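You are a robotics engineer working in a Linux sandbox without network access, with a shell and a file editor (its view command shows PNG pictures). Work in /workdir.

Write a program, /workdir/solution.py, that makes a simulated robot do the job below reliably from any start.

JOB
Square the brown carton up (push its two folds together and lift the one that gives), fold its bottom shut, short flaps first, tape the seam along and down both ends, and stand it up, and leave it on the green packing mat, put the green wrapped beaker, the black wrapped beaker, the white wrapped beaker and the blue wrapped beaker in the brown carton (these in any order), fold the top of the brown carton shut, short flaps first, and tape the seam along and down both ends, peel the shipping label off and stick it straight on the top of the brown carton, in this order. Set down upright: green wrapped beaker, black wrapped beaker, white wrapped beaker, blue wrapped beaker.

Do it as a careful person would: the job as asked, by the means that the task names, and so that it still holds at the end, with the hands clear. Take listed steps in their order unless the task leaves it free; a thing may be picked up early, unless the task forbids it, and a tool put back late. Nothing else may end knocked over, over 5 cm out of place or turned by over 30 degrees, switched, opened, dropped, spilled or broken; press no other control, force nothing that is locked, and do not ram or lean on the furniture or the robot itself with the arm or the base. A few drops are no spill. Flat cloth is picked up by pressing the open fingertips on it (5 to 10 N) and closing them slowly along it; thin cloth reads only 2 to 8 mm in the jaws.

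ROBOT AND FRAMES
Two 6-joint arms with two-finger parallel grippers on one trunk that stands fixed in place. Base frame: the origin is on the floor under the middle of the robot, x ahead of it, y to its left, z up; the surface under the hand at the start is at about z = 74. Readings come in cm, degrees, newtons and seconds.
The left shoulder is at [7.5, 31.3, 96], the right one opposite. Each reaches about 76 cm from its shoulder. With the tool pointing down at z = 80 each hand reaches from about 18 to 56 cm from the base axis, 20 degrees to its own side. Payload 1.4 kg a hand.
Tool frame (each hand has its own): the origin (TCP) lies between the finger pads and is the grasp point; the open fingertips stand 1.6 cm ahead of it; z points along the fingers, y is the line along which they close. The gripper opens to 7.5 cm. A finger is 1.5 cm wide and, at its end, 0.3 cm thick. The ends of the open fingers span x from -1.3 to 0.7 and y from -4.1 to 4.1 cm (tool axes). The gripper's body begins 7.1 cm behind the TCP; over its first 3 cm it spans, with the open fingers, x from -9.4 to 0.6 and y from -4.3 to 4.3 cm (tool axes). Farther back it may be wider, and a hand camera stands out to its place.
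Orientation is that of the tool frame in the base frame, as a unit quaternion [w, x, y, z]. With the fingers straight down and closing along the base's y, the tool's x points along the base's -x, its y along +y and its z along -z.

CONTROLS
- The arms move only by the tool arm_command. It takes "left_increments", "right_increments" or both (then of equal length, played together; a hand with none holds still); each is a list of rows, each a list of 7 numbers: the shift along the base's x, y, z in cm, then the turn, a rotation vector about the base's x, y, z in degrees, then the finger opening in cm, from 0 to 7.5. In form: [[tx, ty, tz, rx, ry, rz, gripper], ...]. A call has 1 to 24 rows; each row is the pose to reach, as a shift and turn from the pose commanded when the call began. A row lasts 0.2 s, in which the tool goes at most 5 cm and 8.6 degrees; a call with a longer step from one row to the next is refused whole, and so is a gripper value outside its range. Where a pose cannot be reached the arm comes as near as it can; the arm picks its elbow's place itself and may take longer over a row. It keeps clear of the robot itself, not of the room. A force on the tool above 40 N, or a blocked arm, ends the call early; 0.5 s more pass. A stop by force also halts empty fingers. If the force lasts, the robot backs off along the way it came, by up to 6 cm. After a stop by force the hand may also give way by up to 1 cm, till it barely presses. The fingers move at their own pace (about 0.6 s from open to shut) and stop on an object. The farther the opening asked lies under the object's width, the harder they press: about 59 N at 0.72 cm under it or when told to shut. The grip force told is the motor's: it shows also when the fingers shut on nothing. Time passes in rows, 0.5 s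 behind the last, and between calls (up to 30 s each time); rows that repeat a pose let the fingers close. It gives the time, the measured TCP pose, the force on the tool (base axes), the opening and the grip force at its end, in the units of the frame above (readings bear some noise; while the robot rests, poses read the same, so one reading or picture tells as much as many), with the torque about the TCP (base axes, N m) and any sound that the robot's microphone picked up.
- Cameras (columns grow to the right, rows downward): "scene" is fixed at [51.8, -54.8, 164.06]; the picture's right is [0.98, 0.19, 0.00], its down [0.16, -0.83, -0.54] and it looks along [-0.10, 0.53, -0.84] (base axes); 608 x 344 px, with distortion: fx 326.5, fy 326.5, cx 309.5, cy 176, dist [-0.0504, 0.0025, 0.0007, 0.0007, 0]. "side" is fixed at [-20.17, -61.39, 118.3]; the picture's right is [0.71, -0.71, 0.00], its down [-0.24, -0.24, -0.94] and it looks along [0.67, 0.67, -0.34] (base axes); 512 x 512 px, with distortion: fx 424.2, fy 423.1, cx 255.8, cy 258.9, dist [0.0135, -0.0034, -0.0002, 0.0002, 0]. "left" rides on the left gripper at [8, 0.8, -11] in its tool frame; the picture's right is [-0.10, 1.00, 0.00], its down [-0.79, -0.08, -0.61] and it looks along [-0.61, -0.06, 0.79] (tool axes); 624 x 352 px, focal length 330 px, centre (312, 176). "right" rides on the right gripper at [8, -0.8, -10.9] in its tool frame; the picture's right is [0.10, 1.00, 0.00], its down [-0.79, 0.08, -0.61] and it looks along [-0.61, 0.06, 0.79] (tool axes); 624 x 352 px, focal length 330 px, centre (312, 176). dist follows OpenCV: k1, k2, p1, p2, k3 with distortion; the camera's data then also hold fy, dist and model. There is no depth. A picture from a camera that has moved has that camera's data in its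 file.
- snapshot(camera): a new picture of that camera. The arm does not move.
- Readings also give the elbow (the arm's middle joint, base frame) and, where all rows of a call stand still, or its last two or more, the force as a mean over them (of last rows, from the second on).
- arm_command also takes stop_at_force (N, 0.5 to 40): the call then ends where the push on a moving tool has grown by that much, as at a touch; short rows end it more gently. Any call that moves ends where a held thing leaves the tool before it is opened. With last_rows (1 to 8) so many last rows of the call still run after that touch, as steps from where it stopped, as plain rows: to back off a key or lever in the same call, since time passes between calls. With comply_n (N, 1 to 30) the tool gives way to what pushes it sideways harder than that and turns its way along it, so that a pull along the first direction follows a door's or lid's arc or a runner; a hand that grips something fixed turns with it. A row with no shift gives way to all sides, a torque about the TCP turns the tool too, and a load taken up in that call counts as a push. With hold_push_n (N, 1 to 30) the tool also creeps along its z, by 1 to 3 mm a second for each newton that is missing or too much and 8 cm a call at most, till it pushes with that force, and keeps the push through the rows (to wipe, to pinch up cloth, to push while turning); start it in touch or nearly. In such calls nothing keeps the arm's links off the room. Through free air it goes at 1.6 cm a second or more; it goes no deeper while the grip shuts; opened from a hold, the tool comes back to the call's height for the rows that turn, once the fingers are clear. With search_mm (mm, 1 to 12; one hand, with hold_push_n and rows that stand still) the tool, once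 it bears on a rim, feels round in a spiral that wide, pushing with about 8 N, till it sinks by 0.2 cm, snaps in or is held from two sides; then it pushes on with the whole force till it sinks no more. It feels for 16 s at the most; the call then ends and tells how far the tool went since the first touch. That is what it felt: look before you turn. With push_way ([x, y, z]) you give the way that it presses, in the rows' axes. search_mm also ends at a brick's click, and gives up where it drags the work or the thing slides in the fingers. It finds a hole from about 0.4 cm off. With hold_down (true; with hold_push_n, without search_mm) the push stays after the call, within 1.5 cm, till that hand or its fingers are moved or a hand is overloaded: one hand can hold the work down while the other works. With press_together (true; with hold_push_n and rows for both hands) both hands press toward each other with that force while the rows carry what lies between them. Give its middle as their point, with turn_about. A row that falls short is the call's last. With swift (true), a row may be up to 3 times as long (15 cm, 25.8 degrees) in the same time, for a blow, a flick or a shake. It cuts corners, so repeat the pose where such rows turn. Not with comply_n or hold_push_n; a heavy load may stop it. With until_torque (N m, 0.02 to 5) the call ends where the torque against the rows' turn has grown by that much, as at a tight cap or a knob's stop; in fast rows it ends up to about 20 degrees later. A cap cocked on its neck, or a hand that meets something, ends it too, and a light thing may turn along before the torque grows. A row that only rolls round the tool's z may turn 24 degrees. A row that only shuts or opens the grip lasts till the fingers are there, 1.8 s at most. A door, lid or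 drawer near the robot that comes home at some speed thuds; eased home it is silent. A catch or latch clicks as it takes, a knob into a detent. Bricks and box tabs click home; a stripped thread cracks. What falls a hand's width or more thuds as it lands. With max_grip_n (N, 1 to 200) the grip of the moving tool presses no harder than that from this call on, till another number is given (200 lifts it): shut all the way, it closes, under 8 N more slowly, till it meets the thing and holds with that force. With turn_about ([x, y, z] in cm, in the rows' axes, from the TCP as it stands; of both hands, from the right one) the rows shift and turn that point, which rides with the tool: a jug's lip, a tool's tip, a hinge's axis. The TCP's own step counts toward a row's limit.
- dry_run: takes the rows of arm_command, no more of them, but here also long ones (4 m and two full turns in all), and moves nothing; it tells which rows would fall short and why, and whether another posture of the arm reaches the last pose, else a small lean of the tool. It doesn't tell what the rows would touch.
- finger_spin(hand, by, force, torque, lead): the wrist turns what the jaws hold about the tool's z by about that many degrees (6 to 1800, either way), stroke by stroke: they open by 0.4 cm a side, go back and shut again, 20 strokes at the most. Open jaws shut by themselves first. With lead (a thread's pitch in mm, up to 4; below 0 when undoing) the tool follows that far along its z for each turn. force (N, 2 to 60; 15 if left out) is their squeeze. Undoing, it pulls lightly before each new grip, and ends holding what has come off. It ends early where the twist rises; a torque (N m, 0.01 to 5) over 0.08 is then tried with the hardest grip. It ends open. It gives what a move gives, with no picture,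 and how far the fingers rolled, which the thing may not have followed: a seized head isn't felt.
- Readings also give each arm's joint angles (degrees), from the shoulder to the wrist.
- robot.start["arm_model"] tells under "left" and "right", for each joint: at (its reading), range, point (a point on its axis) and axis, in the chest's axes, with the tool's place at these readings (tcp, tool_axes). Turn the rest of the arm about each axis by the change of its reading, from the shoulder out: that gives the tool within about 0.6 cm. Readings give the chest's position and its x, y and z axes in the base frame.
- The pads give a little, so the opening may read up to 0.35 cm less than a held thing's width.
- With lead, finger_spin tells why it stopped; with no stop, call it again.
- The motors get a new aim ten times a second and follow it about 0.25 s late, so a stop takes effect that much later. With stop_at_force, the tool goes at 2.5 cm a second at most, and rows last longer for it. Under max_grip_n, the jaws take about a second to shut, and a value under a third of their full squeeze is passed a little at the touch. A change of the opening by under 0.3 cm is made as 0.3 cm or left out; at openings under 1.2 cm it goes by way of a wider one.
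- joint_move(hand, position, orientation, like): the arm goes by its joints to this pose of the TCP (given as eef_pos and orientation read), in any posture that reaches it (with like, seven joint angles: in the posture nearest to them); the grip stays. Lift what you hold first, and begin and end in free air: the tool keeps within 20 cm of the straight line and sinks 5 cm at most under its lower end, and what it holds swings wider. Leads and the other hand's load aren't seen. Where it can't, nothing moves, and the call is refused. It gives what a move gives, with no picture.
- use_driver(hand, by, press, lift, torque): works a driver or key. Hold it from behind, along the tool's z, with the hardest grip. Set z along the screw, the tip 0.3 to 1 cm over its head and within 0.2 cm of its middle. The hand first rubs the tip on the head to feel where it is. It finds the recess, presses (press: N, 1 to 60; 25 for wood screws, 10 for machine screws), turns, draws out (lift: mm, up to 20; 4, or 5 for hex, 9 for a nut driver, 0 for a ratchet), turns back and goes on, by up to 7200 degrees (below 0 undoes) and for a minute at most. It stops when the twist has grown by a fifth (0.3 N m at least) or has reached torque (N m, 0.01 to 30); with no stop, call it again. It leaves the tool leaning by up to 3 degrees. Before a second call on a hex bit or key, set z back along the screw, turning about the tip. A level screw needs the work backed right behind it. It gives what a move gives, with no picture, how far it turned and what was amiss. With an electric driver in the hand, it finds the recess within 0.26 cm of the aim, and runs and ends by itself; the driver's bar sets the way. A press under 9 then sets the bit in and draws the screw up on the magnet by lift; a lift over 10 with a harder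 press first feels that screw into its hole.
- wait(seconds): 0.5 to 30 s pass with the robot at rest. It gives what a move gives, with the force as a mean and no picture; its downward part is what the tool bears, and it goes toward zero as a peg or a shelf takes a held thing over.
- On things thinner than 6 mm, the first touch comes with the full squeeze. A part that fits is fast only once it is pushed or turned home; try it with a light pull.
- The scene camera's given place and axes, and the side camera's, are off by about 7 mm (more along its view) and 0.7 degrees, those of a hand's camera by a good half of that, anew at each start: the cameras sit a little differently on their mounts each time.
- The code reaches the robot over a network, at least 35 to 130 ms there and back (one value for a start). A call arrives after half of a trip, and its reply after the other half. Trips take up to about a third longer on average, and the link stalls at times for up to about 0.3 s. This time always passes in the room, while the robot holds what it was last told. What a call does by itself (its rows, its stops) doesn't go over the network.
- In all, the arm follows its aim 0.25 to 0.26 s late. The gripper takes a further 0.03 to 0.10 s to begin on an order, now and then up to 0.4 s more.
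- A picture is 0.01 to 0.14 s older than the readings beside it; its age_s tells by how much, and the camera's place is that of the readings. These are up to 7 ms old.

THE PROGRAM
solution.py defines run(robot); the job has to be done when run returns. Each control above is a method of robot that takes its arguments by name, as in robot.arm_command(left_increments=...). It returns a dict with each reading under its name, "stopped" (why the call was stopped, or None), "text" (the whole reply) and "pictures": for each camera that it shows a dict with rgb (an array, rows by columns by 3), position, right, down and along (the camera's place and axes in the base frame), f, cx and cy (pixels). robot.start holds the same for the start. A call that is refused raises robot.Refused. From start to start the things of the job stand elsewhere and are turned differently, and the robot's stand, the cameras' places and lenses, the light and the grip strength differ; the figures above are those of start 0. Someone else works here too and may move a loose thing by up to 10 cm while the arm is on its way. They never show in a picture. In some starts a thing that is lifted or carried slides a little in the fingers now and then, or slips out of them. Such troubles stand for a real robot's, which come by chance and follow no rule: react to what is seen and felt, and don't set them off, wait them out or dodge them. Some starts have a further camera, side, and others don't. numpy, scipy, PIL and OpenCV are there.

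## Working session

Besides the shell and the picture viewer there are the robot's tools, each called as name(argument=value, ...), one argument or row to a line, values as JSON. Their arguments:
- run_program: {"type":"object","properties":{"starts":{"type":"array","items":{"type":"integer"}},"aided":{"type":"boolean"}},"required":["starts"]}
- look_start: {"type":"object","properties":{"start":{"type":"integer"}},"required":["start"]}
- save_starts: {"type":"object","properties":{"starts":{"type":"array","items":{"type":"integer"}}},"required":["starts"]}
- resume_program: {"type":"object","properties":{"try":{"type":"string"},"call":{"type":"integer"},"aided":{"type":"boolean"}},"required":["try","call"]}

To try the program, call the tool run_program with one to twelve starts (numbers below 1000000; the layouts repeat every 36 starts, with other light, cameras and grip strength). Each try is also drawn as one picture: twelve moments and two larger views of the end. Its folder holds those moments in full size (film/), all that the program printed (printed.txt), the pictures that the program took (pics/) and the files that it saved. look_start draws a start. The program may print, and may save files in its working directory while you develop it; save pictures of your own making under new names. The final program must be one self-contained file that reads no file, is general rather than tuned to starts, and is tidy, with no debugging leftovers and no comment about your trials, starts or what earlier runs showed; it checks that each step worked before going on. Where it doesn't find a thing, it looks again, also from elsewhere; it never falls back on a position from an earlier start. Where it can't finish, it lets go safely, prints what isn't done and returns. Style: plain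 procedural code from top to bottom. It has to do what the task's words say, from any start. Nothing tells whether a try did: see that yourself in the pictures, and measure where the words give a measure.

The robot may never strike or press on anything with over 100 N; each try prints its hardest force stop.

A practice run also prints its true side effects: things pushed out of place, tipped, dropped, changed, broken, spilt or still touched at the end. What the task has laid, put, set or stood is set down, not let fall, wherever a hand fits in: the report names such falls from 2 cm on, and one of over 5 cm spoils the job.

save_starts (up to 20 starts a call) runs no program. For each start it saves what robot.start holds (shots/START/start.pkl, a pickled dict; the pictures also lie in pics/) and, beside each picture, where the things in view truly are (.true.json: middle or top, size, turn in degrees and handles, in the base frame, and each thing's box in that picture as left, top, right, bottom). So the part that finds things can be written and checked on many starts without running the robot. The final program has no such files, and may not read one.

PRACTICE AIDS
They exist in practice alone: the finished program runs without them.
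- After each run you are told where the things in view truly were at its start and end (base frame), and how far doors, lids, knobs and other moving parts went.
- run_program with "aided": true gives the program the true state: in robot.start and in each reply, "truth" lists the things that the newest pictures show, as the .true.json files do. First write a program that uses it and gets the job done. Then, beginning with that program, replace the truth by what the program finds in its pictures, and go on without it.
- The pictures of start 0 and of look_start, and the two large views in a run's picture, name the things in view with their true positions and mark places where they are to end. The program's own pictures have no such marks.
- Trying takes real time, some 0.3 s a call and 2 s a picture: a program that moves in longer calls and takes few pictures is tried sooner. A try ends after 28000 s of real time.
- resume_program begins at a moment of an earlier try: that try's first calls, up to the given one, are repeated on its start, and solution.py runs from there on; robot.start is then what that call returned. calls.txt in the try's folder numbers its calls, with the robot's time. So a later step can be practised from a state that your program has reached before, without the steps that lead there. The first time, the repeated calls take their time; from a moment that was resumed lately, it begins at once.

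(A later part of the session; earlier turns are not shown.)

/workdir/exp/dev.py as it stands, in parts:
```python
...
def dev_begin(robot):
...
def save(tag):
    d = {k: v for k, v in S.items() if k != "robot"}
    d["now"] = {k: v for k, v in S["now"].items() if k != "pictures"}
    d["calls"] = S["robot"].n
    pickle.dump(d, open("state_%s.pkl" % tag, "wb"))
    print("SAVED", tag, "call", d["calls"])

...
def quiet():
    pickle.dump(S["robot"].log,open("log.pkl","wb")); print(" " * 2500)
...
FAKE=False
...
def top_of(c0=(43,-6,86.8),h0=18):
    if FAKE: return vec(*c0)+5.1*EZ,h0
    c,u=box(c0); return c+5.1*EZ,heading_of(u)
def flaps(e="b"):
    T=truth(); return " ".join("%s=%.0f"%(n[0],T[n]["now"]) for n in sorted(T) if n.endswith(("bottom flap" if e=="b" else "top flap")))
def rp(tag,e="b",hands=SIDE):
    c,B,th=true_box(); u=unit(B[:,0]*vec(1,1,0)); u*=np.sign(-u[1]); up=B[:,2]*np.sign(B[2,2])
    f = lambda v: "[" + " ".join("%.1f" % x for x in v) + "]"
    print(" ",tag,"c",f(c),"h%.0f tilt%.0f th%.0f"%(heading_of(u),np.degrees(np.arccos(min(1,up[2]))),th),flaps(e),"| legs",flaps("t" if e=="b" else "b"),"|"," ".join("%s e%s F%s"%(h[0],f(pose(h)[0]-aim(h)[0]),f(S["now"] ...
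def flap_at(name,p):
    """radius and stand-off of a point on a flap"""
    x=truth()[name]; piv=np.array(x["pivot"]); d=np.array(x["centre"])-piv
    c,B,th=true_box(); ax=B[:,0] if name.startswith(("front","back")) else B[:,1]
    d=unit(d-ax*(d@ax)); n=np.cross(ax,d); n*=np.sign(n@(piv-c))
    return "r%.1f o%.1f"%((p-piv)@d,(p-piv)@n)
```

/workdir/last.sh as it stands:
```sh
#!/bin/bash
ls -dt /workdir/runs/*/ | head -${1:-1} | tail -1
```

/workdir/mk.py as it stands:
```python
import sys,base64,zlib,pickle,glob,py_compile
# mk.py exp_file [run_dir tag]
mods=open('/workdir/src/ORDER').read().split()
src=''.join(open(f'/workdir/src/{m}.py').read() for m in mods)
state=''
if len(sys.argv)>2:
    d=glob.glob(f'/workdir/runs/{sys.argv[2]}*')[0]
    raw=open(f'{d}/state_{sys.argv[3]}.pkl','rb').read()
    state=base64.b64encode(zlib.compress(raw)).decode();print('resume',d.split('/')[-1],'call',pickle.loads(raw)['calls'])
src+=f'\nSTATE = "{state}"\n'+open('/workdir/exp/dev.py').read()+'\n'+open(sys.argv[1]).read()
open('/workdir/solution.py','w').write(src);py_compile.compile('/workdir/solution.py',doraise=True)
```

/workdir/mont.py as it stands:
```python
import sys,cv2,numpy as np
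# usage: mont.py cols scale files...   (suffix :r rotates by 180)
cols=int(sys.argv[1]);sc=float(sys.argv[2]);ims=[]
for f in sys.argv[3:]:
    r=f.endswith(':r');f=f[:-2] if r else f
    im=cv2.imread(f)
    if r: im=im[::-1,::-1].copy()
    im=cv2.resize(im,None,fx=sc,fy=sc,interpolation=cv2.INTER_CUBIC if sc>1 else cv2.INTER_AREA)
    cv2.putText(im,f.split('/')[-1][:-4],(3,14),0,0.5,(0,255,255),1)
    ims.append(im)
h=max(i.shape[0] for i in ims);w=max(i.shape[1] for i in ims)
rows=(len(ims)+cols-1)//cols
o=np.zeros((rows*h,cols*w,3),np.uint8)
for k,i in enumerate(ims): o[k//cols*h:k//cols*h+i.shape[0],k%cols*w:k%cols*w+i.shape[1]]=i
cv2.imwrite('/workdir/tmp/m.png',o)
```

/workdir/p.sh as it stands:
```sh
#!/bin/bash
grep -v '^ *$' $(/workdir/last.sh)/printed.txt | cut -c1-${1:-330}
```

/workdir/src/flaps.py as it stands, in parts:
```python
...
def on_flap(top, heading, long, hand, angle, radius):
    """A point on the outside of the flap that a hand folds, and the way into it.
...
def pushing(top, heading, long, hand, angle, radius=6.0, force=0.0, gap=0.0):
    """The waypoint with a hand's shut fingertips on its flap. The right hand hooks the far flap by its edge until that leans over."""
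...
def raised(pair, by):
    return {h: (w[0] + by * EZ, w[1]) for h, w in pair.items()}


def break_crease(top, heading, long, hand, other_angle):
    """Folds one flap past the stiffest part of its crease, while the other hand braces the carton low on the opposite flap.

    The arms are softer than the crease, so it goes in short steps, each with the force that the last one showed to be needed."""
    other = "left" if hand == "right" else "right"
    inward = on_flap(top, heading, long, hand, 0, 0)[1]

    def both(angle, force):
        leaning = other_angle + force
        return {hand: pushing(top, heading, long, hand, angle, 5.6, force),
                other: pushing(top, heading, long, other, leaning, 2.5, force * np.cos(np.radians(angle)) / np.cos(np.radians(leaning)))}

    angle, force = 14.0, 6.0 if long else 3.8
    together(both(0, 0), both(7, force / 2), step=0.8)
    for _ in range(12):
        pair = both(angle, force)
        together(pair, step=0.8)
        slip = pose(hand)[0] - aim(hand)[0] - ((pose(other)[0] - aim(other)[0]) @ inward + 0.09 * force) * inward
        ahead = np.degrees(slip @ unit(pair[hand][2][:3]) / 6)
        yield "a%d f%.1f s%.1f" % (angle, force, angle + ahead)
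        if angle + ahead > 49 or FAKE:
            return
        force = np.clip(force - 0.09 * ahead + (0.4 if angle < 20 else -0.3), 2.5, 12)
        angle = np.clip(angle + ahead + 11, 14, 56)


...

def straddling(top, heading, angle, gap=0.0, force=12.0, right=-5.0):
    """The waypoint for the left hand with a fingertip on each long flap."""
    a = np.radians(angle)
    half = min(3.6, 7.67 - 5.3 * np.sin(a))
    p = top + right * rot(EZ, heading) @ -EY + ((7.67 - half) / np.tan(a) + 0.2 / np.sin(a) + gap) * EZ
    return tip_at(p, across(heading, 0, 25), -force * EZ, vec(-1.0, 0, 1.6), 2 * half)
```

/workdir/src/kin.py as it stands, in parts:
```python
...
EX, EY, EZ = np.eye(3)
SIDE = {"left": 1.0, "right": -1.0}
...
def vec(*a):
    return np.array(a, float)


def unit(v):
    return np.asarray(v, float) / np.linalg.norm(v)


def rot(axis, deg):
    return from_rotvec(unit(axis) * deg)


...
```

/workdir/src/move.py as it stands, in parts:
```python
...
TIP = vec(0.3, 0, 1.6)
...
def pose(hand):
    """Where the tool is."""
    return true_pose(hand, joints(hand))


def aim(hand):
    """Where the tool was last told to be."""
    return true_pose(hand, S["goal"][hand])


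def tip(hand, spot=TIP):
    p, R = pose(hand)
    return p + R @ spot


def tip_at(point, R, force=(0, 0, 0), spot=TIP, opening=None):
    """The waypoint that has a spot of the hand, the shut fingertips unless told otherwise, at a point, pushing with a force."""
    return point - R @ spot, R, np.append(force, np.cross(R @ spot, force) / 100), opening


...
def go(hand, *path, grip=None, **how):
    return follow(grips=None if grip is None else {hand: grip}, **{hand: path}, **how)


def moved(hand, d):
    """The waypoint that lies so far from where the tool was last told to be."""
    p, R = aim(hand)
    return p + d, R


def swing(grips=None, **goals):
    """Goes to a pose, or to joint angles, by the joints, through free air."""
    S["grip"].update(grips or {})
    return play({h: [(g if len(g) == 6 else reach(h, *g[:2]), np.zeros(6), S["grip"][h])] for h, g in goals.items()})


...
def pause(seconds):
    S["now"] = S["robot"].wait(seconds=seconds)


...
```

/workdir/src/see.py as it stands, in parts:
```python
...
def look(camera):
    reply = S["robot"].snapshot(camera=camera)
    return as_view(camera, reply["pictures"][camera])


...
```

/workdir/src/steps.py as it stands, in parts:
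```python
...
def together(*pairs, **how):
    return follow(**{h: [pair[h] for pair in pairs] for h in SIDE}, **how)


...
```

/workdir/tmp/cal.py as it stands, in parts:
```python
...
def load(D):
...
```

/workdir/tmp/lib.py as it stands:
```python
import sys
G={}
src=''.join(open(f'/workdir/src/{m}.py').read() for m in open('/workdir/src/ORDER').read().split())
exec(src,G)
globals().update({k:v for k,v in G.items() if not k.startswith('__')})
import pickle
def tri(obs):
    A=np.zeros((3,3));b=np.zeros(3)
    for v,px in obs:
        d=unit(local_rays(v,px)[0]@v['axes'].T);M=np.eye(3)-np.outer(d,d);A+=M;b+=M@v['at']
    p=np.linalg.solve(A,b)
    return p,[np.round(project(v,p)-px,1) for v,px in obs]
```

View /workdir/runs/052_start1/film.png

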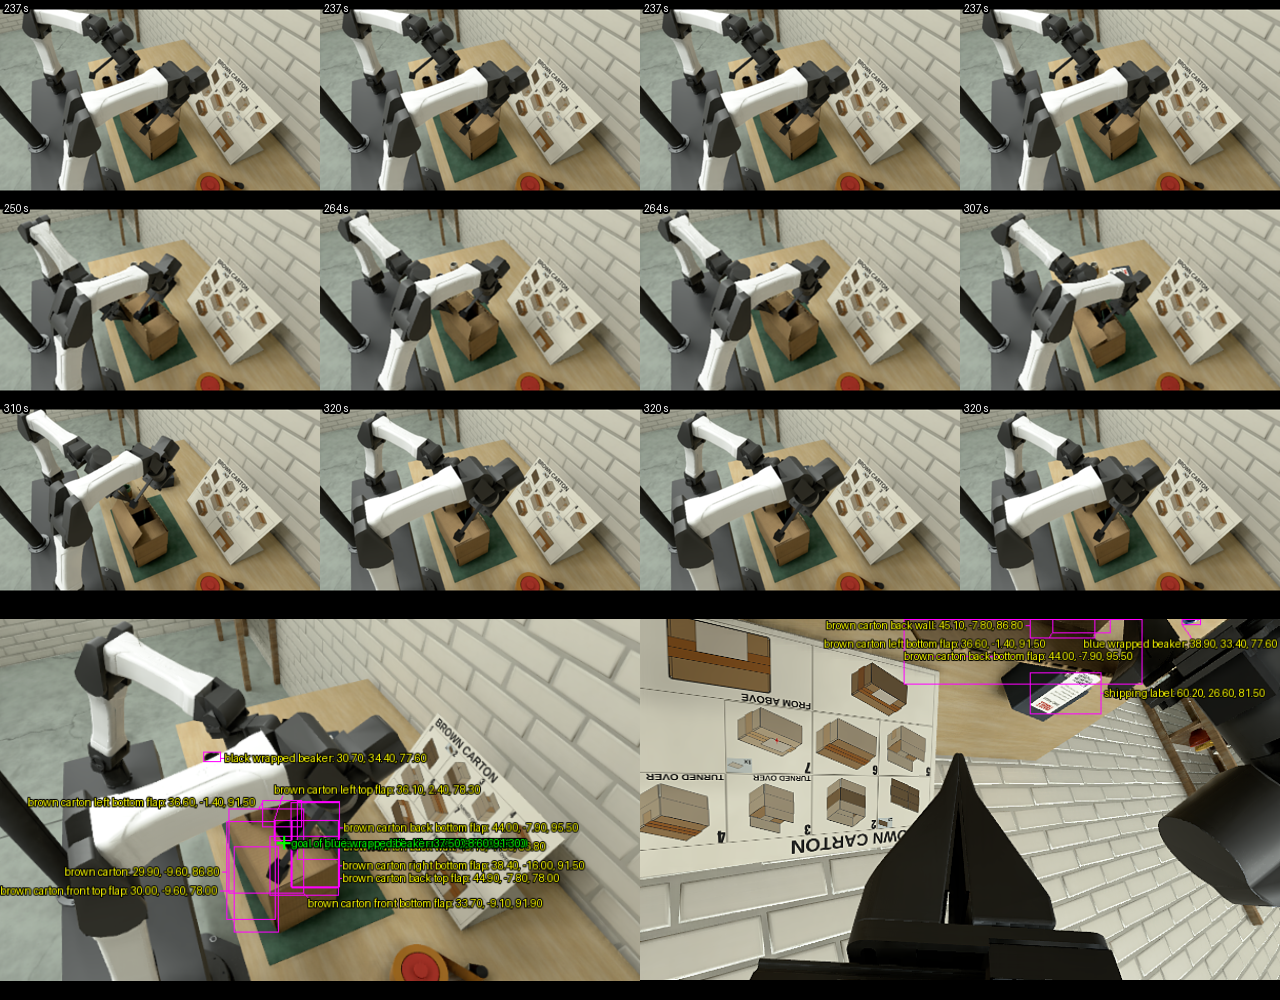

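```bash
cd /workdir && python3 - <<'E'
s=open('src/flaps.py').read()
i=s.index('def break_crease'); j=s.index('def straddling')
new='''def bracing(top, heading, long, hand, angle, force):
    """The waypoint for a hand that takes up a level push: low on its flap, or on the wall below it when angle is None."""
    if angle is None:
        p, into = on_flap(top, heading, long, hand, 0, -1.2)
        return tip_at(p, pushing(top, heading, long, hand, 0)[1], force * into, vec(0.5, 0.2, 1.6))
    return pushing(top, heading, long, hand, angle + force, 2.5, force / np.cos(np.radians(angle + force)))


def fold_flap(top, heading, long, hand, first, last, brace):
    """Folds one flap from an angle to another, while the other hand braces the carton from the opposite side.

    The arms are softer than the crease, so it goes in short steps, each with the force that the last one showed to be needed."""
    other = "left" if hand == "right" else "right"
    inward = on_flap(top, heading, long, hand, 0, 0)[1]

    def both(angle, force):
        return {hand: pushing(top, heading, long, hand, angle, 5.7, force),
                other: bracing(top, heading, long, other, brace, force * max(0, np.cos(np.radians(angle))))}

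    angle, force = first + 14.0, 6.0 if long else 3.8
    together(both(first, 0), both(first + 7, force / 2), step=0.8)
    for _ in range(14):
        pair = both(angle, force)
        together(pair, step=0.8)
        slip = pose(hand)[0] - aim(hand)[0] - ((pose(other)[0] - aim(other)[0]) @ inward + 0.09 * force * np.cos(np.radians(angle))) * inward
        ahead = np.degrees(slip @ unit(pair[hand][2][:3]) / 6)
        yield "a%d f%.1f s%.1f" % (angle, force, angle + ahead)
        if angle + ahead > min(last - 6, 72) or FAKE:
            break
        force = np.clip(force - 0.09 * ahead + (0.4 if angle < 20 else -0.3), 2.5, 12)
        angle = np.clip(angle + ahead + 11, 14, last)
    if last > 80:
        together(*[both(a, force + 1) for a in np.linspace(82, last, 2 + (last > 100))], step=0.8)
        yield "end"


def fold_long_flaps(top, heading):
    """Folds the long flaps shut and leaves the left hand holding them."""
    def both(left, right, gap=0.0):
        return {"left": pushing(top, heading, True, "left", *left, gap=gap), "right": pushing(top, heading, True, "right", *right, gap=gap)}

    swing(**raised(both((0, 6), (0, 6), 2.5), 5.5), grips={"left": 0, "right": 0})
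    together(both((0, 2.5), (0, 6), 2.5))
    yield from fold_flap(top, heading, True, "right", 0, 54, 0)
    together(both((0, 2.5), (28, 6)), both((0, 6), (26, 2.5), 0.5), step=1.2)
    yield from fold_flap(top, heading, True, "left", 0, 90, 27)
    pause(5)
    together(both((70, 5.7), (27, 2.5)), both((45, 5.7), (27, 4)), both((25, 5), (27, 5.7)), both((-10, 2), (27, 5.7), 1), step=1.5)
    yield from fold_flap(top, heading, True, "right", 30, 90, None)
    go("left", pushing(top, heading, True, "left", -30, 3, gap=1), pushing(top, heading, True, "left", 10, 8, gap=1))
    go("left", straddling(top, heading, 45, 1.5, 0))
    yield "above"
    go("left", *[straddling(top, heading, a, 0, f) for a, f in ((50, 0), (60, 3), (75, 6), (90, 14))], step=0.8)
    yield "both"
    go("right", moved("right", EZ), moved("right", rot(EZ, heading) @ vec(0, -8, 8)))
    yield "held"


'''
open('src/flaps.py','w').write(s[:i]+new+s[j:])
E
cat > exp/e16b.py <<'E'
def run(robot):
    dev_begin(robot)
    look("scene")
    top,h=top_of((41,-8,86.8))
    for tag in fold_long_flaps(top,h):
        if not FAKE: print(*[flap_at(n+" bottom flap",tip(k,vec(0,0,1.6))) for n,k in zip(("front","back"),SIDE)],end=""); rp(tag,hands=())
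    look("scene"); save("held")
    quiet()
E
python3 mk.py exp/e16b.py 045 shorts && python3 fake.py | tail -5; cat fake.py | head -40; cat src/see.py
```

```text
resume 045_start1 call 94
fake ok
# runs solution.py against a robot that just follows the rows (checks reach and crashes only)
import sys,pickle,glob,os,numpy as np
os.chdir('/workdir/tmp')
G={};exec(compile(open('/workdir/solution.py').read(),'solution.py','exec'),G)
import base64,zlib
S0=pickle.loads(zlib.decompress(base64.b64decode(G['STATE'])))
shot=pickle.load(open('/workdir/shots/1/start.pkl','rb'))
class Fake:
    Refused=Exception
    def __init__(s):
        s.now=dict(S0['now']);s.now['text']='time';s.now['pictures']=shot['pictures'];s.now['stopped']=None
        s.q={h:S0.get('sent',S0.get('aim'))[h].copy() for h in G['SIDE']};s.start=dict(s.now);s.n=0
    def arm_command(s,**kw):
        s.n+=1
        for h in G['SIDE']:
            rows=kw.get(h+'_increments')
            if not rows: continue
            p0,R0=G['forward'](h,s.q[h])[:2];low=(99,0)
            for r in rows:
                p=p0+r[:3];R=G['from_rotvec'](r[3:6])@R0
                q,room=G['inverse'](h,p,R);low=min(low,(room,q),key=lambda x:x[0])
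            s.q[h]=q
            if low[0]<1.5: print('   LOW ROOM call',s.n,h,round(low[0]),low[1].round())
            s.now=dict(s.now);s.now[h+'_joint angles']=list(np.insert(s.q[h],2,0));s.now[h+'_eef_pos']=list(p);s.now[h+'_orientation']=G['to_quat'](R);s.now[h+'_width']=r[6]
        return s.now
    def snapshot(s,camera): return s.now
    def wait(s,seconds): return s.now
G['rp']=G['st']=G['rep']=G['quiet']=G['save']=G['dump']=G['print']=lambda *a,**k:None
G['FAKE']=True;G['run'](Fake());print('fake ok')


# ---------------------------------------------------------------- pictures

def as_view(camera, pic):
    """A picture with its camera; a hand camera's place follows from the joints and the calibration."""
    view = {"name": camera, "rgb": pic["rgb"], "f": vec(pic["f"], pic.get("fy", pic["f"])), "mid": vec(pic["cx"] - 0.5, pic["cy"] - 0.5),
            "dist": np.array(pic.get("dist", np.zeros(5)), float), "at": np.array(pic["position"], float),
            "axes": np.column_stack([pic["right"], pic["down"], pic["along"]])}
    view["soft"] = cv2.GaussianBlur(pic["rgb"].astype(np.float32), (0, 0), 0.8)
    if camera in SIDE:
        p, R = np.array(S["now"][camera + "_eef_pos"]), from_quat(S["now"][camera + "_orientation"])
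        view["on_tool"] = (R.T @ (view["at"] - p), R.T @ view["axes"])
        view["q"] = joints(camera) + sag(camera, joints(camera))
        view["width"] = width(camera)
        place_view(view, S["offset"][camera], S["shift"][camera], S["mount"][camera])
    elif camera in S.get("fixed", {}):
        view["at"], view["axes"] = S["fixed"][camera]
    return view


def place_view(view, offset, shift, mount):
    p, R = forward(view["name"], view["q"] + offset)[:2]
    view["tool"] = (p + shift, R)
    view["at"] = p + shift + R @ (view["on_tool"][0] + mount[:3])
    view["axes"] = R @ from_rotvec(mount[3:]) @ view["on_tool"][1]


def look(camera):
    reply = S["robot"].snapshot(camera=camera)
    return as_view(camera, reply["pictures"][camera])


def project(view, points):
    """Pixels of points; those behind the camera land far outside the picture."""
    local = (np.asarray(points, float) - view["at"]) @ view["axes"]
    xy = local[..., :2] / np.maximum(local[..., 2:], 0.01)
    if view["dist"].any():
        k1, k2, p1, p2, _ = view["dist"]
        x, y = xy[..., 0], xy[..., 1]
        r2 = np.minimum(x * x + y * y, 2.5)
        gain = 1 + k1 * r2 + k2 * r2 * r2
        xy = np.stack([x * gain + 2 * p1 * x * y + p2 * (r2 + 2 * x * x), y * gain + p1 * (r2 + 2 * y * y) + 2 * p2 * x * y], -1)
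    return xy * view["f"] + view["mid"]


def local_rays(view, pixels):
    xy = (np.asarray(pixels, float).reshape(-1, 2) - view["mid"]) / view["f"]
    if view["dist"].any() and len(xy):
        xy = cv2.undistortPoints(xy[:, None], np.eye(3), view["dist"])[:, 0]
    return np.column_stack([xy, np.ones(len(xy))])


def on_plane(view, pixels, z):
    rays = local_rays(view, pixels) @ view["axes"].T
    return view["at"] + rays * ((z - view["at"][2]) / np.minimum(rays[:, 2], -1e-3))[:, None]


def inside(view, pixels, margin=2):
    rows, cols = view["rgb"].shape[:2]
    return (pixels[..., 0] >= margin) & (pixels[..., 1] >= margin) & (pixels[..., 0] < cols - 1 - margin) & (pixels[..., 1] < rows - 1 - margin)


def sample(image, pixels):
    """Values of an image at pixels of any shape."""
    flat = np.clip(pixels.reshape(-1, 2), -10, 5000).astype(np.float32)
    count = len(flat)
    flat = np.vstack([flat, np.zeros((-count % 1024 + 1024, 2), np.float32)]).reshape(-1, 1024, 2)
    out = cv2.remap(image, flat[..., 0], flat[..., 1], cv2.INTER_LINEAR, borderMode=cv2.BORDER_REPLICATE)
    return out.reshape(-1, *image.shape[2:])[:count].reshape(*pixels.shape[:-1], *image.shape[2:])


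def gripper_mask(view):
    """The part of a hand camera's picture that its own gripper covers."""
    if "mask" not in view:
        mask = np.zeros(view["rgb"].shape[:2], np.uint8)
        if view["name"] in SIDE:
            p, R = view["tool"]
            half = view["width"] / 2
            parts = [[(x, s * (half + y), z) for x, y, z in FINGER] for s in (-1, 1)]
            parts.append([(x, y, -6.3) for x in (-9.5, 1.2) for y in (-6.5, 6.5)] + [(1.2, y, -7.5) for y in (-6.5, 6.5)])
            for part in parts:
                hull = cv2.convexHull(np.clip(project(view, p + np.array(part) @ R.T), -2000, 2000).astype(np.int32))
                cv2.fillConvexPoly(mask, hull, 1)
            mask = cv2.dilate(mask, np.ones((7, 7), np.uint8))
        view["mask"] = mask
    return view["mask"]


def view_pose(camera_at, target, camera_side):
    """A tool pose that puts the hand camera at a place, with the target in the clear part of its picture."""
    R = frame(np.asarray(target, float) - camera_at, camera_side) @ rot(EY, 26)
    return np.asarray(camera_at, float) - R @ vec(8, 0, -11), R
```

resume_program(
  try="045_start1",
  call=94,
  aided=true,
)

```text
start 1: the program ran to its end; ended at 312 s after 42 calls; force stops 0; side effects: carton front bottom is still touched; carton back bottom is still touched; picture: runs/053_start1/film.png
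truly, at the start (base frame, cm): brown carton middle [45.6, -1.2, 74.4], turned -87.0 degrees; green packing mat top [42.5, -5.0, 74.2], turned -90.0 degrees; green wrapped beaker middle [39.5, 22.9, 77.6], turned 113.0 degrees; brown carton inside top [41.1, -1.4, 82.0], turned -87.0 degrees; black wrapped beaker middle [30.7, 34.4, 77.6], turned -84.0 degrees; white wrapped beaker middle [49.7, 40.9, 77.6], turned -169.0 degrees; blue wrapped beaker middle [38.9, 33.4, 77.6], turned 131.0 degrees; shipping label middle [60.2, 26.6, 81.5], turned -99.0 degrees; brown carton left bottom flap middle [37.0, 2.0, 75.0], turned to 0.0 degrees (shut 90.0, open 0.0); brown carton front bottom flap middle [36.7, -1.6, 74.4], turned to 0.0 degrees (shut 90.0, open 0.0); brown carton left wall middle [45.4, 2.3, 75.0], turned to 2.0 degrees (shut 90.0, open 0.0); brown carton back bottom flap middle [37.4, -16.5, 75.3], turned to 0.0 degrees (shut 90.0, open 0.0); brown carton back wall middle [46.3, -16.1, 75.3], turned to 178.0 degrees (shut 90.0, open 0.0); brown carton left top flap middle [53.9, 2.7, 75.0], turned to 0.0 degrees (shut 90.0, open 0.0); brown carton front top flap middle [54.5, -0.8, 74.4], turned to 0.0 degrees (shut 90.0, open 0.0); brown carton right wall middle [46.5, -19.7, 74.6], turned to 2.0 degrees (shut 90.0, open 0.0)
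truly, at the end (base frame, cm): brown carton middle [30.9, -9.5, 86.8], turned -79.0 degrees; green wrapped beaker middle [39.5, 22.9, 77.6], turned 113.0 degrees; brown carton inside top [38.4, -8.0, 91.3], turned -79.0 degrees; black wrapped beaker middle [30.7, 34.4, 77.6], turned -84.0 degrees; white wrapped beaker middle [49.7, 40.9, 77.6], turned -169.0 degrees; blue wrapped beaker middle [38.9, 33.4, 77.6], turned 131.0 degrees; shipping label middle [60.2, 26.6, 81.5], turned -99.0 degrees; brown carton left bottom flap middle [37.0, -0.8, 91.4], turned to 91.6 degrees (shut 90.0, open 0.0); brown carton left wall middle [36.3, 3.0, 86.8], turned to 89.8 degrees (shut 90.0, open 0.0); brown carton front bottom flap middle [34.6, -8.8, 91.9], turned to 90.4 degrees (shut 90.0, open 0.0); brown carton back bottom flap middle [44.7, -6.8, 95.5], turned to 19.4 degrees (shut 90.0, open 0.0); brown carton right bottom flap middle [39.9, -15.3, 91.4], turned to 91.3 degrees (shut 90.0, open 0.0); brown carton back wall middle [46.0, -6.6, 86.8], turned to 90.2 degrees (shut 90.0, open 0.0); brown carton left top flap middle [36.3, 3.0, 78.4], turned to 0.0 degrees (shut 90.0, open 0.0); brown carton right wall middle [40.6, -19.0, 86.8], turned to 89.8 degrees (shut 90.0, open 0.0); brown carton front top flap middle [31.0, -9.5, 78.0], turned to 1.2 degrees (shut 90.0, open 0.0)
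truly, parts that move: brown carton left bottom flap turns from 90 (shut) to 0 (open) degrees: 0 at the start, 0 to 91.6 on the way, 91.6 at the end; brown carton front bottom flap turns from 90 (shut) to 0 (open) degrees: 0 at the start, -1.4 to 90.4 on the way, 90.4 at the end; brown carton left wall turns from 90 (shut) to 0 (open) degrees: 2 at the start, 2 to 90.7 on the way, 89.8 at the end; brown carton back bottom flap turns from 90 (shut) to 0 (open) degrees: 0 at the start, -1.5 to 47.5 on the way, 19.4 at the end; brown carton back wall turns from 90 (shut) to 0 (open) degrees: 178 at the start, 89.3 to 178 on the way, 90.2 at the end; brown carton left top flap turns from 90 (shut) to 0 (open) degrees: 0 at the start, 0 to 0 on the way, 0 at the end; brown carton front top flap turns from 90 (shut) to 0 (open) degrees: 0 at the start, 0 to 10.8 on the way, 1.2 at the end; brown carton right wall turns from 90 (shut) to 0 (open) degrees: 2 at the start, 2 to 90.7 on the way, 89.8 at the end
```

```bash
cd /workdir && ./p.sh
```

```text
r2.5 o-0.3 r4.8 o1.1  a14 f6.0 s27.8 c [41.5 -7.4 86.8] h18 tilt0 th89 b=24 f=2 l=88 r=86 | legs b=1 f=1 | 
r2.4 o-0.2 r4.7 o0.6  a38 f5.2 s32.6 c [41.4 -7.9 87.1] h16 tilt2 th89 b=30 f=2 l=88 r=86 | legs b=1 f=3 | 
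r2.4 o-0.2 r4.8 o0.6  a43 f5.4 s33.5 c [41.4 -8.0 87.1] h15 tilt2 th89 b=30 f=2 l=88 r=86 | legs b=1 f=5 | 
r2.5 o-0.2 r5.0 o0.5  a44 f6.0 s37.7 c [41.2 -7.7 86.9] h18 tilt0 th89 b=32 f=3 l=88 r=86 | legs b=1 f=4 | 
r2.5 o-0.2 r4.8 o0.5  a48 f6.3 s41.3 c [41.1 -7.7 86.8] h18 tilt0 th89 b=35 f=3 l=88 r=86 | legs b=1 f=4 | 
r2.5 o-0.2 r4.7 o0.4  a52 f6.7 s45.6 c [41.1 -7.7 86.8] h18 tilt0 th89 b=39 f=3 l=88 r=86 | legs b=1 f=4 | 
r2.5 o-0.2 r4.5 o0.4  a54 f7.0 s48.1 c [41.1 -7.7 86.8] h18 tilt0 th89 b=41 f=3 l=88 r=87 | legs b=1 f=4 | 
r5.7 o-0.2 r1.8 o0.6  a14 f6.0 s11.8 c [41.2 -7.5 86.8] h18 tilt0 th90 b=29 f=12 l=88 r=85 | legs b=1 f=2 | 
r5.7 o-0.3 r1.7 o0.6  a22 f6.6 s16.0 c [41.2 -7.6 86.8] h18 tilt0 th91 b=29 f=16 l=88 r=85 | legs b=1 f=2 | 
r5.7 o-0.2 r1.7 o0.5  a27 f6.9 s19.6 c [41.2 -7.6 86.8] h18 tilt0 th91 b=29 f=19 l=88 r=85 | legs b=1 f=2 | 
r5.7 o-0.1 r1.6 o0.5  a30 f7.3 s23.7 c [41.2 -7.6 86.8] h18 tilt0 th91 b=29 f=24 l=88 r=85 | legs b=1 f=2 | 
r5.6 o-0.0 r1.6 o0.5  a34 f7.6 s28.8 c [41.2 -7.5 86.8] h18 tilt0 th90 b=29 f=29 l=88 r=85 | legs b=1 f=2 | 
r5.7 o0.0 r1.8 o0.6  a39 f7.8 s37.6 c [41.2 -7.5 86.8] h18 tilt0 th90 b=29 f=39 l=88 r=86 | legs b=1 f=2 | 
r5.7 o0.1 r2.0 o0.7  a48 f7.7 s50.6 c [41.2 -7.5 86.8] h18 tilt0 th90 b=29 f=52 l=88 r=87 | legs b=1 f=2 | 
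r6.5 o0.6 r2.2 o0.9  a61 f7.2 s70.4 c [41.1 -7.5 86.8] h18 tilt0 th90 b=27 f=73 l=88 r=89 | legs b=0 f=2 | 
r6.0 o0.6 r2.4 o1.0  a81 f6.2 s86.6 c [41.1 -7.5 86.8] h18 tilt0 th90 b=23 f=89 l=90 r=90 | legs f=2 l=0 | 
r5.8 o0.6 r2.7 o1.4  end c [41.1 -7.5 86.8] h18 tilt0 th90 b=21 f=90 l=90 r=90 | legs f=2 l=0 | 
r-0.3 o-0.7 r5.1 o0.5  a44 f6.0 s43.6 c [41.2 -7.7 86.8] h18 tilt0 th89 b=39 f=52 l=88 r=87 | legs f=2 l=0 | 
r-0.3 o-0.6 r4.4 o0.5  a54 f5.7 s47.8 c [41.1 -7.7 86.8] h17 tilt0 th89 b=41 f=52 l=88 r=87 | legs f=2 l=0 | 
r-0.5 o-0.6 r4.2 o0.5  a58 f6.0 s50.0 c [41.1 -7.7 86.8] h18 tilt0 th89 b=41 f=52 l=88 r=87 | legs f=2 l=0 | 
r-0.4 o-0.6 r4.1 o0.5  a61 f6.5 s52.3 c [41.1 -7.7 86.8] h18 tilt0 th89 b=42 f=52 l=88 r=87 | legs f=2 l=0 | 
r-0.4 o-0.7 r3.9 o0.4  a63 f7.0 s54.6 c [41.1 -7.8 86.8] h18 tilt0 th89 b=44 f=52 l=88 r=87 | legs f=3 l=0 | 
r-0.4 o-0.7 r3.6 o0.3  a65 f7.5 s58.8 c [41.1 -7.7 86.8] h18 tilt0 th89 b=47 f=52 l=88 r=87 | legs b=-0 f=3 | 
r-0.4 o-0.7 r3.2 o0.4  a69 f7.8 s61.6 c [41.0 -7.7 86.8] h18 tilt0 th89 b=48 f=52 l=88 r=87 | legs b=-1 f=4 | 
r-0.4 o-0.7 r2.9 o0.3  a72 f8.3 s64.1 c [40.9 -7.8 86.8] h18 tilt0 th89 b=48 f=52 l=88 r=87 | legs b=-1 f=4 | 
r-0.5 o-0.8 r2.2 o0.3  a75 f8.7 s68.6 c [40.7 -7.8 86.8] h18 tilt0 th89 b=46 f=52 l=88 r=87 | legs b=-2 f=5 | 
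r-0.5 o-0.8 r1.1 o0.4  a79 f9.0 s75.3 c [40.5 -7.9 86.8] h18 tilt0 th89 b=38 f=52 l=88 r=87 | legs b=-2 f=7 | 
r-0.7 o-0.8 r-0.7 o0.6  end c [39.8 -8.2 86.8] h18 tilt0 th89 b=26 f=52 l=88 r=86 | legs b=-2 f=11 | 
r10.9 o-0.5 r-0.8 o0.6  above c [39.1 -8.3 86.8] h17 tilt0 th89 b=23 f=52 l=88 r=86 | legs b=-5 r=-0 | 
r8.0 o0.1 r-1.1 o0.7  both c [38.6 -7.8 86.8] h12 tilt0 th90 b=22 f=90 l=92 r=91 | legs b=-1 l=0 | 
r8.1 o0.0 r8.1 o1.9  held c [38.4 -8.0 86.8] h11 tilt0 th90 b=19 f=90 l=92 r=91 | legs f=1 l=0 | 
SAVED held call 136
```

```bash
cd /workdir && python3 - <<'E'
s=open('src/flaps.py').read()
i=s.index('    angle, force = first + 14.0'); j=s.index('    if last > 80')
new='''    def leaning(point):
        d = point - on_flap(top, heading, long, hand, 0, 0)[0]
        return np.degrees(np.arctan2(d @ inward, d[2]))

    angle, force = first + 12.0, 6.6 if long else 3.8
    together(both(first, 0), both(first + 6, force / 2), step=0.8)
    for _ in range(16):
        pair = both(angle, force)
        together(pair, step=0.8)
        push = pair[hand][2][:3]
        give = 0.03 * push + ((pose(other)[0] - aim(other)[0]) @ inward + 0.04 * push @ inward) * inward
        ahead = leaning(tip(hand) - give) - leaning(aim(hand)[0] + aim(hand)[1] @ TIP)
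        yield "a%d f%.1f s%.1f" % (angle, force, angle + ahead)
        if angle + ahead > min(last - 8, 72) or FAKE:
            break
        force = np.clip(force - 0.09 * np.clip(ahead, -10, 15) + (0.2 if angle < 25 else -0.2), 2.5, 12)
        angle = np.clip(angle + ahead + 9, 12, last)
'''
s=s[:i]+new+s[j:]
s=s.replace('"right", 0, 54, 0)','"right", 0, 52, 0)')
open('src/flaps.py','w').write(s)
E
python3 mk.py exp/e16b.py 045 shorts && python3 fake.py | tail -5
```

```text
resume 045_start1 call 94
fake ok
```

resume_program(
  try="045_start1",
  call=94,
  aided=true,
)

```text
start 1: the program ran to its end; ended at 310 s after 41 calls; force stops 0; side effects: carton back bottom is still touched; carton front bottom is still touched; picture: runs/054_start1/film.png
truly, at the start (base frame, cm): brown carton middle [45.6, -1.2, 74.4], turned -87.0 degrees; green packing mat top [42.5, -5.0, 74.2], turned -90.0 degrees; green wrapped beaker middle [39.5, 22.9, 77.6], turned 113.0 degrees; brown carton inside top [41.1, -1.4, 82.0], turned -87.0 degrees; black wrapped beaker middle [30.7, 34.4, 77.6], turned -84.0 degrees; white wrapped beaker middle [49.7, 40.9, 77.6], turned -169.0 degrees; blue wrapped beaker middle [38.9, 33.4, 77.6], turned 131.0 degrees; shipping label middle [60.2, 26.6, 81.5], turned -99.0 degrees; brown carton left bottom flap middle [37.0, 2.0, 75.0], turned to 0.0 degrees (shut 90.0, open 0.0); brown carton front bottom flap middle [36.7, -1.6, 74.4], turned to 0.0 degrees (shut 90.0, open 0.0); brown carton left wall middle [45.4, 2.3, 75.0], turned to 2.0 degrees (shut 90.0, open 0.0); brown carton back bottom flap middle [37.4, -16.5, 75.3], turned to 0.0 degrees (shut 90.0, open 0.0); brown carton back wall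 middle [46.3, -16.1, 75.3], turned to 178.0 degrees (shut 90.0, open 0.0); brown carton left top flap middle [53.9, 2.7, 75.0], turned to 0.0 degrees (shut 90.0, open 0.0); brown carton front top flap middle [54.5, -0.8, 74.4], turned to 0.0 degrees (shut 90.0, open 0.0); brown carton right wall middle [46.5, -19.7, 74.6], turned to 2.0 degrees (shut 90.0, open 0.0)
truly, at the end (base frame, cm): brown carton middle [33.7, -9.9, 86.8], turned -75.0 degrees; green wrapped beaker middle [39.5, 22.9, 77.6], turned 113.0 degrees; brown carton inside top [41.1, -8.0, 91.3], turned -75.0 degrees; black wrapped beaker middle [30.7, 34.4, 77.6], turned -84.0 degrees; white wrapped beaker middle [49.7, 40.9, 77.6], turned -169.0 degrees; blue wrapped beaker middle [38.9, 33.4, 77.6], turned 131.0 degrees; shipping label middle [60.2, 26.6, 81.5], turned -99.0 degrees; brown carton left bottom flap middle [39.2, -1.0, 91.5], turned to 90.0 degrees (shut 90.0, open 0.0); brown carton left wall middle [38.3, 2.7, 86.8], turned to 89.0 degrees (shut 90.0, open 0.0); brown carton front bottom flap middle [37.4, -9.0, 91.9], turned to 90.3 degrees (shut 90.0, open 0.0); brown carton back bottom flap middle [44.9, -7.2, 91.9], turned to 90.2 degrees (shut 90.0, open 0.0); brown carton right bottom flap middle [43.0, -15.2, 91.5], turned to 90.0 degrees (shut 90.0, open 0.0); brown carton back wall middle [48.6, -6.3, 86.8], turned to 91.0 degrees (shut 90.0, open 0.0); brown carton right wall middle [44.0, -18.9, 86.8], turned to 89.0 degrees (shut 90.0, open 0.0); brown carton left top flap middle [38.3, 2.7, 78.3], turned to -0.0 degrees (shut 90.0, open 0.0); brown carton front top flap middle [33.8, -9.9, 78.0], turned to 2.7 degrees (shut 90.0, open 0.0)
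truly, parts that move: brown carton left bottom flap turns from 90 (shut) to 0 (open) degrees: 0 at the start, 0 to 90 on the way, 90 at the end; brown carton front bottom flap turns from 90 (shut) to 0 (open) degrees: 0 at the start, -1.4 to 90.3 on the way, 90.3 at the end; brown carton left wall turns from 90 (shut) to 0 (open) degrees: 2 at the start, 2 to 91.7 on the way, 89 at the end; brown carton back bottom flap turns from 90 (shut) to 0 (open) degrees: 0 at the start, -1.5 to 90.3 on the way, 90.2 at the end; brown carton back wall turns from 90 (shut) to 0 (open) degrees: 178 at the start, 88.3 to 178 on the way, 91 at the end; brown carton left top flap turns from 90 (shut) to 0 (open) degrees: 0 at the start, 0 to 0 on the way, -0 at the end; brown carton front top flap turns from 90 (shut) to 0 (open) degrees: 0 at the start, 0 to 4.8 on the way, 2.7 at the end; brown carton right wall turns from 90 (shut) to 0 (open) degrees: 2 at the start, 2 to 91.7 on the way, 89 at the end
```

```bash
cd /workdir && ./p.sh
```

```text
r2.6 o-0.3 r4.8 o1.1  a12 f6.6 s26.6 c [41.5 -7.5 86.8] h18 tilt0 th89 b=22 f=3 l=88 r=85 | legs b=2 f=1 | 
r2.7 o-0.3 r4.7 o0.7  a35 f5.5 s32.2 c [41.5 -7.9 87.1] h16 tilt2 th89 b=31 f=3 l=88 r=86 | legs b=2 f=3 | 
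r2.6 o-0.3 r4.7 o0.7  a41 f5.6 s31.9 c [41.4 -8.0 87.2] h16 tilt2 th89 b=31 f=3 l=88 r=86 | legs b=2 f=3 | 
r2.7 o-0.3 r4.7 o0.6  a40 f6.2 s36.1 c [41.1 -8.3 86.9] h15 tilt0 th89 b=33 f=3 l=88 r=86 | legs b=2 f=5 | 
r2.7 o-0.3 r4.7 o0.5  a45 f6.5 s39.0 c [41.1 -8.3 86.8] h15 tilt0 th89 b=34 f=3 l=88 r=86 | legs b=2 f=5 | 
r2.7 o-0.3 r4.6 o0.5  a48 f6.8 s40.6 c [41.1 -8.3 86.8] h15 tilt0 th89 b=36 f=3 l=88 r=86 | legs b=2 f=5 | 
r2.7 o-0.3 r4.5 o0.4  a49 f7.3 s44.2 c [41.1 -8.3 86.8] h15 tilt0 th89 b=39 f=3 l=88 r=87 | legs b=2 f=5 | 
r5.9 o-0.3 r1.8 o0.5  a12 f6.6 s13.3 c [41.2 -7.9 86.8] h15 tilt0 th91 b=30 f=13 l=88 r=85 | legs b=1 f=2 | 
r5.8 o-0.3 r1.9 o0.6  a22 f6.7 s17.5 c [41.3 -7.9 86.8] h15 tilt0 th91 b=30 f=16 l=88 r=85 | legs b=2 f=1 | 
r5.9 o-0.2 r1.7 o0.6  a26 f7.3 s19.6 c [41.3 -7.9 86.8] h15 tilt0 th91 b=30 f=20 l=88 r=85 | legs b=2 f=1 | 
r5.8 o-0.1 r1.7 o0.5  a28 f7.7 s24.2 c [41.3 -7.9 86.8] h15 tilt0 th91 b=30 f=24 l=88 r=85 | legs b=2 f=1 | 
r5.9 o-0.0 r1.6 o0.5  a33 f7.9 s28.7 c [41.3 -7.9 86.8] h15 tilt0 th90 b=30 f=30 l=88 r=86 | legs b=2 f=1 | 
r5.9 o0.0 r1.7 o0.5  a37 f8.1 s36.7 c [41.3 -7.9 86.8] h15 tilt0 th90 b=30 f=38 l=88 r=86 | legs b=2 f=1 | 
r6.1 o0.3 r2.1 o0.6  a45 f8.0 s53.5 c [41.3 -7.9 86.8] h15 tilt0 th90 b=30 f=54 l=88 r=88 | legs b=2 f=1 | 
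r6.2 o0.4 r2.4 o1.0  a62 f7.1 s69.4 c [41.2 -7.9 86.8] h15 tilt0 th90 b=26 f=72 l=88 r=89 | legs b=1 f=2 | 
r6.1 o0.8 r2.4 o1.1  a78 f6.3 s82.7 c [41.1 -7.9 86.8] h15 tilt0 th90 b=23 f=86 l=89 r=90 | legs b=1 f=2 | 
r5.9 o0.6 r2.7 o1.3  end c [41.1 -7.9 86.8] h15 tilt0 th90 b=20 f=90 l=90 r=90 | legs f=2 l=-0 | 
r-0.2 o-0.6 r5.3 o0.5  a42 f6.6 s44.1 c [41.3 -8.0 86.8] h15 tilt0 th89 b=40 f=52 l=88 r=87 | legs f=2 l=-0 | 
r-0.3 o-0.7 r4.5 o0.4  a53 f6.2 s47.7 c [41.3 -8.0 86.8] h15 tilt0 th89 b=43 f=52 l=88 r=87 | legs f=2 l=-0 | 
r-0.4 o-0.7 r4.4 o0.4  a56 f6.5 s48.3 c [41.2 -8.1 86.8] h15 tilt0 th89 b=44 f=52 l=88 r=87 | legs f=2 l=-0 | 
r-0.4 o-0.6 r4.3 o0.3  a57 f7.0 s50.6 c [41.2 -8.1 86.8] h15 tilt0 th89 b=46 f=52 l=88 r=87 | legs f=2 l=-0 | 
r-0.4 o-0.6 r4.4 o0.3  a59 f7.5 s57.6 c [41.2 -8.1 86.8] h15 tilt0 th89 b=54 f=52 l=88 r=88 | legs f=2 l=-0 | 
r-0.4 o-0.6 r4.2 o0.2  a66 f7.4 s61.7 c [41.3 -8.1 86.8] h15 tilt0 th89 b=57 f=52 l=88 r=88 | legs b=1 f=2 | 
r-0.5 o-0.6 r3.9 o0.2  a70 f7.7 s66.7 c [41.3 -8.1 86.8] h15 tilt0 th89 b=63 f=52 l=88 r=88 | legs b=0 f=2 | 
r-0.5 o-0.6 r3.7 o0.2  a75 f7.8 s69.9 c [41.3 -8.1 86.8] h15 tilt0 th89 b=67 f=52 l=88 r=89 | legs b=0 f=2 | 
r-0.6 o-0.7 r3.5 o0.2  a78 f8.2 s74.4 c [41.2 -8.1 86.8] h15 tilt0 th89 b=72 f=52 l=88 r=89 | legs b=0 f=2 | 
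r-1.1 o-0.7 r3.3 o-0.1  end c [41.2 -8.1 86.8] h15 tilt0 th89 b=90 f=52 l=90 r=90 | legs b=0 f=2 | 
r9.5 o-0.5 r3.3 o-0.1  above c [41.2 -8.1 86.8] h15 tilt0 th89 b=90 f=52 l=90 r=90 | legs b=0 r=-0 | 
r7.7 o0.2 r3.2 o-0.1  both c [41.1 -8.1 86.8] h15 tilt0 th89 b=90 f=90 l=90 r=90 | legs b=-0 l=-0 | 
r7.6 o0.1 r4.3 o8.2  held c [41.1 -8.1 86.8] h15 tilt0 th89 b=90 f=90 l=90 r=90 | legs f=3 l=-0 | 
SAVED held call 135
```

```bash
cd /workdir
cat tmp/gunsearch.py; ls runs/*/pics | grep -c . ; python3 - <<'E'
import json,glob
for f in sorted(glob.glob('/workdir/shots/1/pics/*.true.json'))+sorted(glob.glob('/workdir/runs/0*/pics/*.true.json'))[:0]:
    t=json.load(open(f)); t=t['things'] if isinstance(t,dict) else t
    for x in t:
        if 'gun' in x['name']: print(f,x)
E
grep -l "gun" exp/*.py; ls tmp
```

```text
exec(open('/workdir/tmp/lib.py').read())
ROLL=vec(14.1,-4.8,0)
def grasp(gx,beta,rev):
    b=np.radians(beta);z=vec(np.sin(b),0,-np.cos(b));x=vec(-np.cos(b),0,-np.sin(b))*(-1 if rev else 1)
    return vec(gx,-1.6,0),frame(z,x)
def gun_at(c,t,a):
    a=np.radians(a);gx=-EZ*np.cos(a)-t*np.sin(a);gy=-t*np.cos(a)+EZ*np.sin(a)
    Rg=np.column_stack([gx,gy,np.cross(gx,gy)]);return c-Rg@ROLL,Rg
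def rooms(W,top,phi,g,path):
    t=rot(EZ,phi)@EX;out=[]
    for u,h,a in path:
        o,Rg=gun_at(vec(W[0],W[1],top+h)+t*u,t,a)
        q,r=inverse('right',o+Rg@g[0],Rg@g[1]);out.append((r,q))
    return out
path=[(-13,-5,3),(-12,2,5),(0,1,25),(12,1,40),(12.5,-6,45),(13,-6,10)]
if __name__=='__main__':
  res=[]
  for rev in(0,1):
    for beta in(0,15,30,45,60):
        for gx in(-5,-9):
            g=grasp(gx,beta,rev)
            for phi in range(-180,180,15):
                m=[min(r for r,q in rooms(W,top,phi,g,path)) for W in[(38,-8),(45,-8),(38,-17),(45,-17)] for top in(91.8,84.3)]
                res.append((min(m),rev,beta,gx,phi,np.round(m)))
  for rev in (0,1):
    for r in sorted([r for r in res if r[1]==rev],key=lambda r:-r[0])[:12]: print(r)
1368
exp/e1.py
exp/e6.py
a.png
cal.py
calv.py
flaps_old.py
g55.png
g59.png
g64.png
g68.png
g72.png
gunsearch.py
kin0.py
kp.py
layouts.pkl
lib.py
m.png
over.py
pinch.py
sheet.py
sheet0.png
sheet1.png
sheet2.png
sheet3.png
state_open.pkl
t.py
turnsearch.py
v55.pkl
v59.pkl
v64.pkl
v68.pkl
v72.pkl
```

```bash
cd /workdir && cat exp/e6.py; ls -d runs/0* | tr '\n' ' '; grep -l "tape gun" runs/*/pics/*.true.json shots/*/pics/*.true.json 2>/dev/null | head -20; python3 mont.py 2 1.0 tmp/g55.png tmp/g59.png tmp/g64.png tmp/g68.png tmp/g72.png
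```

```text
def run(robot):
    dev_begin(robot)
    G=vec(50.5,-42.4,76.9)
    for cam,tgt,side in [(G+vec(-3,0,30),G,-EX),(G+vec(8,0,17),G+vec(10,0,0),-EX),(G+vec(9,13,12),G+vec(12,0,0),vec(-1,1,0)),(G+vec(9,-15,12),G+vec(12,0,0),vec(-1,-1,0)),(G+vec(-10,0,18),G+vec(-8,0,0),-EX),(G+vec(-8,18,8),G+vec(-4,0,0),vec(-1,1,0))]:
        best=None
        for roll in range(-180,180,15):
            p,R=view_pose(cam,tgt,rot(tgt-cam,roll)@side)
            q,room=solve("right",p,R)
            sc=min(room,15)+min(p[2]-84,0)*10-abs(roll)/50
            if best is None or sc>best[0]: best=(sc,p,R,roll,room)
        print(best[0],best[1],best[3:])
        if best[4]<0: continue
        p,R=best[1:3]
        swing("right",p+4*EZ,R,0); go("right",p,R); v=look("right")
        pickle.dump({k:v[k] for k in ("at","axes","f","mid","dist","rgb")},open("v%d.pkl"%S["robot"].n,"wb"))
        print(truth().get("red tape gun"))
        shift_by("right",4*EZ)
    quiet()
runs/003_start0 runs/004_start26 runs/005_start1 runs/006_start1 runs/006_start13 runs/006_start25 runs/007_start1 runs/008_start1 runs/009_start1 runs/010_start1 runs/011_start1 runs/012_start1 runs/013_start1 runs/014_start1 runs/015_start1 runs/016_start1 runs/017_start1 runs/018_start1 runs/019_start1 runs/020_start1 runs/021_start11 runs/021_start15 runs/021_start2 runs/022_start1 runs/023_start1 runs/024_start1 runs/025_start1 runs/026_start1 runs/027_start1 runs/028_start1 runs/029_start1 runs/030_start1 runs/031_start1 runs/032_start1 runs/033_start1 runs/034_start1 runs/035_start1 runs/036_start1 runs/037_start1 runs/038_start1 runs/039_start1 runs/040_start1 runs/041_start1 runs/042_start1 runs/043_start1 runs/044_start1 runs/045_start1 runs/046_start1 runs/047_start1 runs/048_start1 runs/049_start1 runs/050_start1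 runs/051_start1 runs/052_start1 runs/053_start1 runs/054_start1 
```

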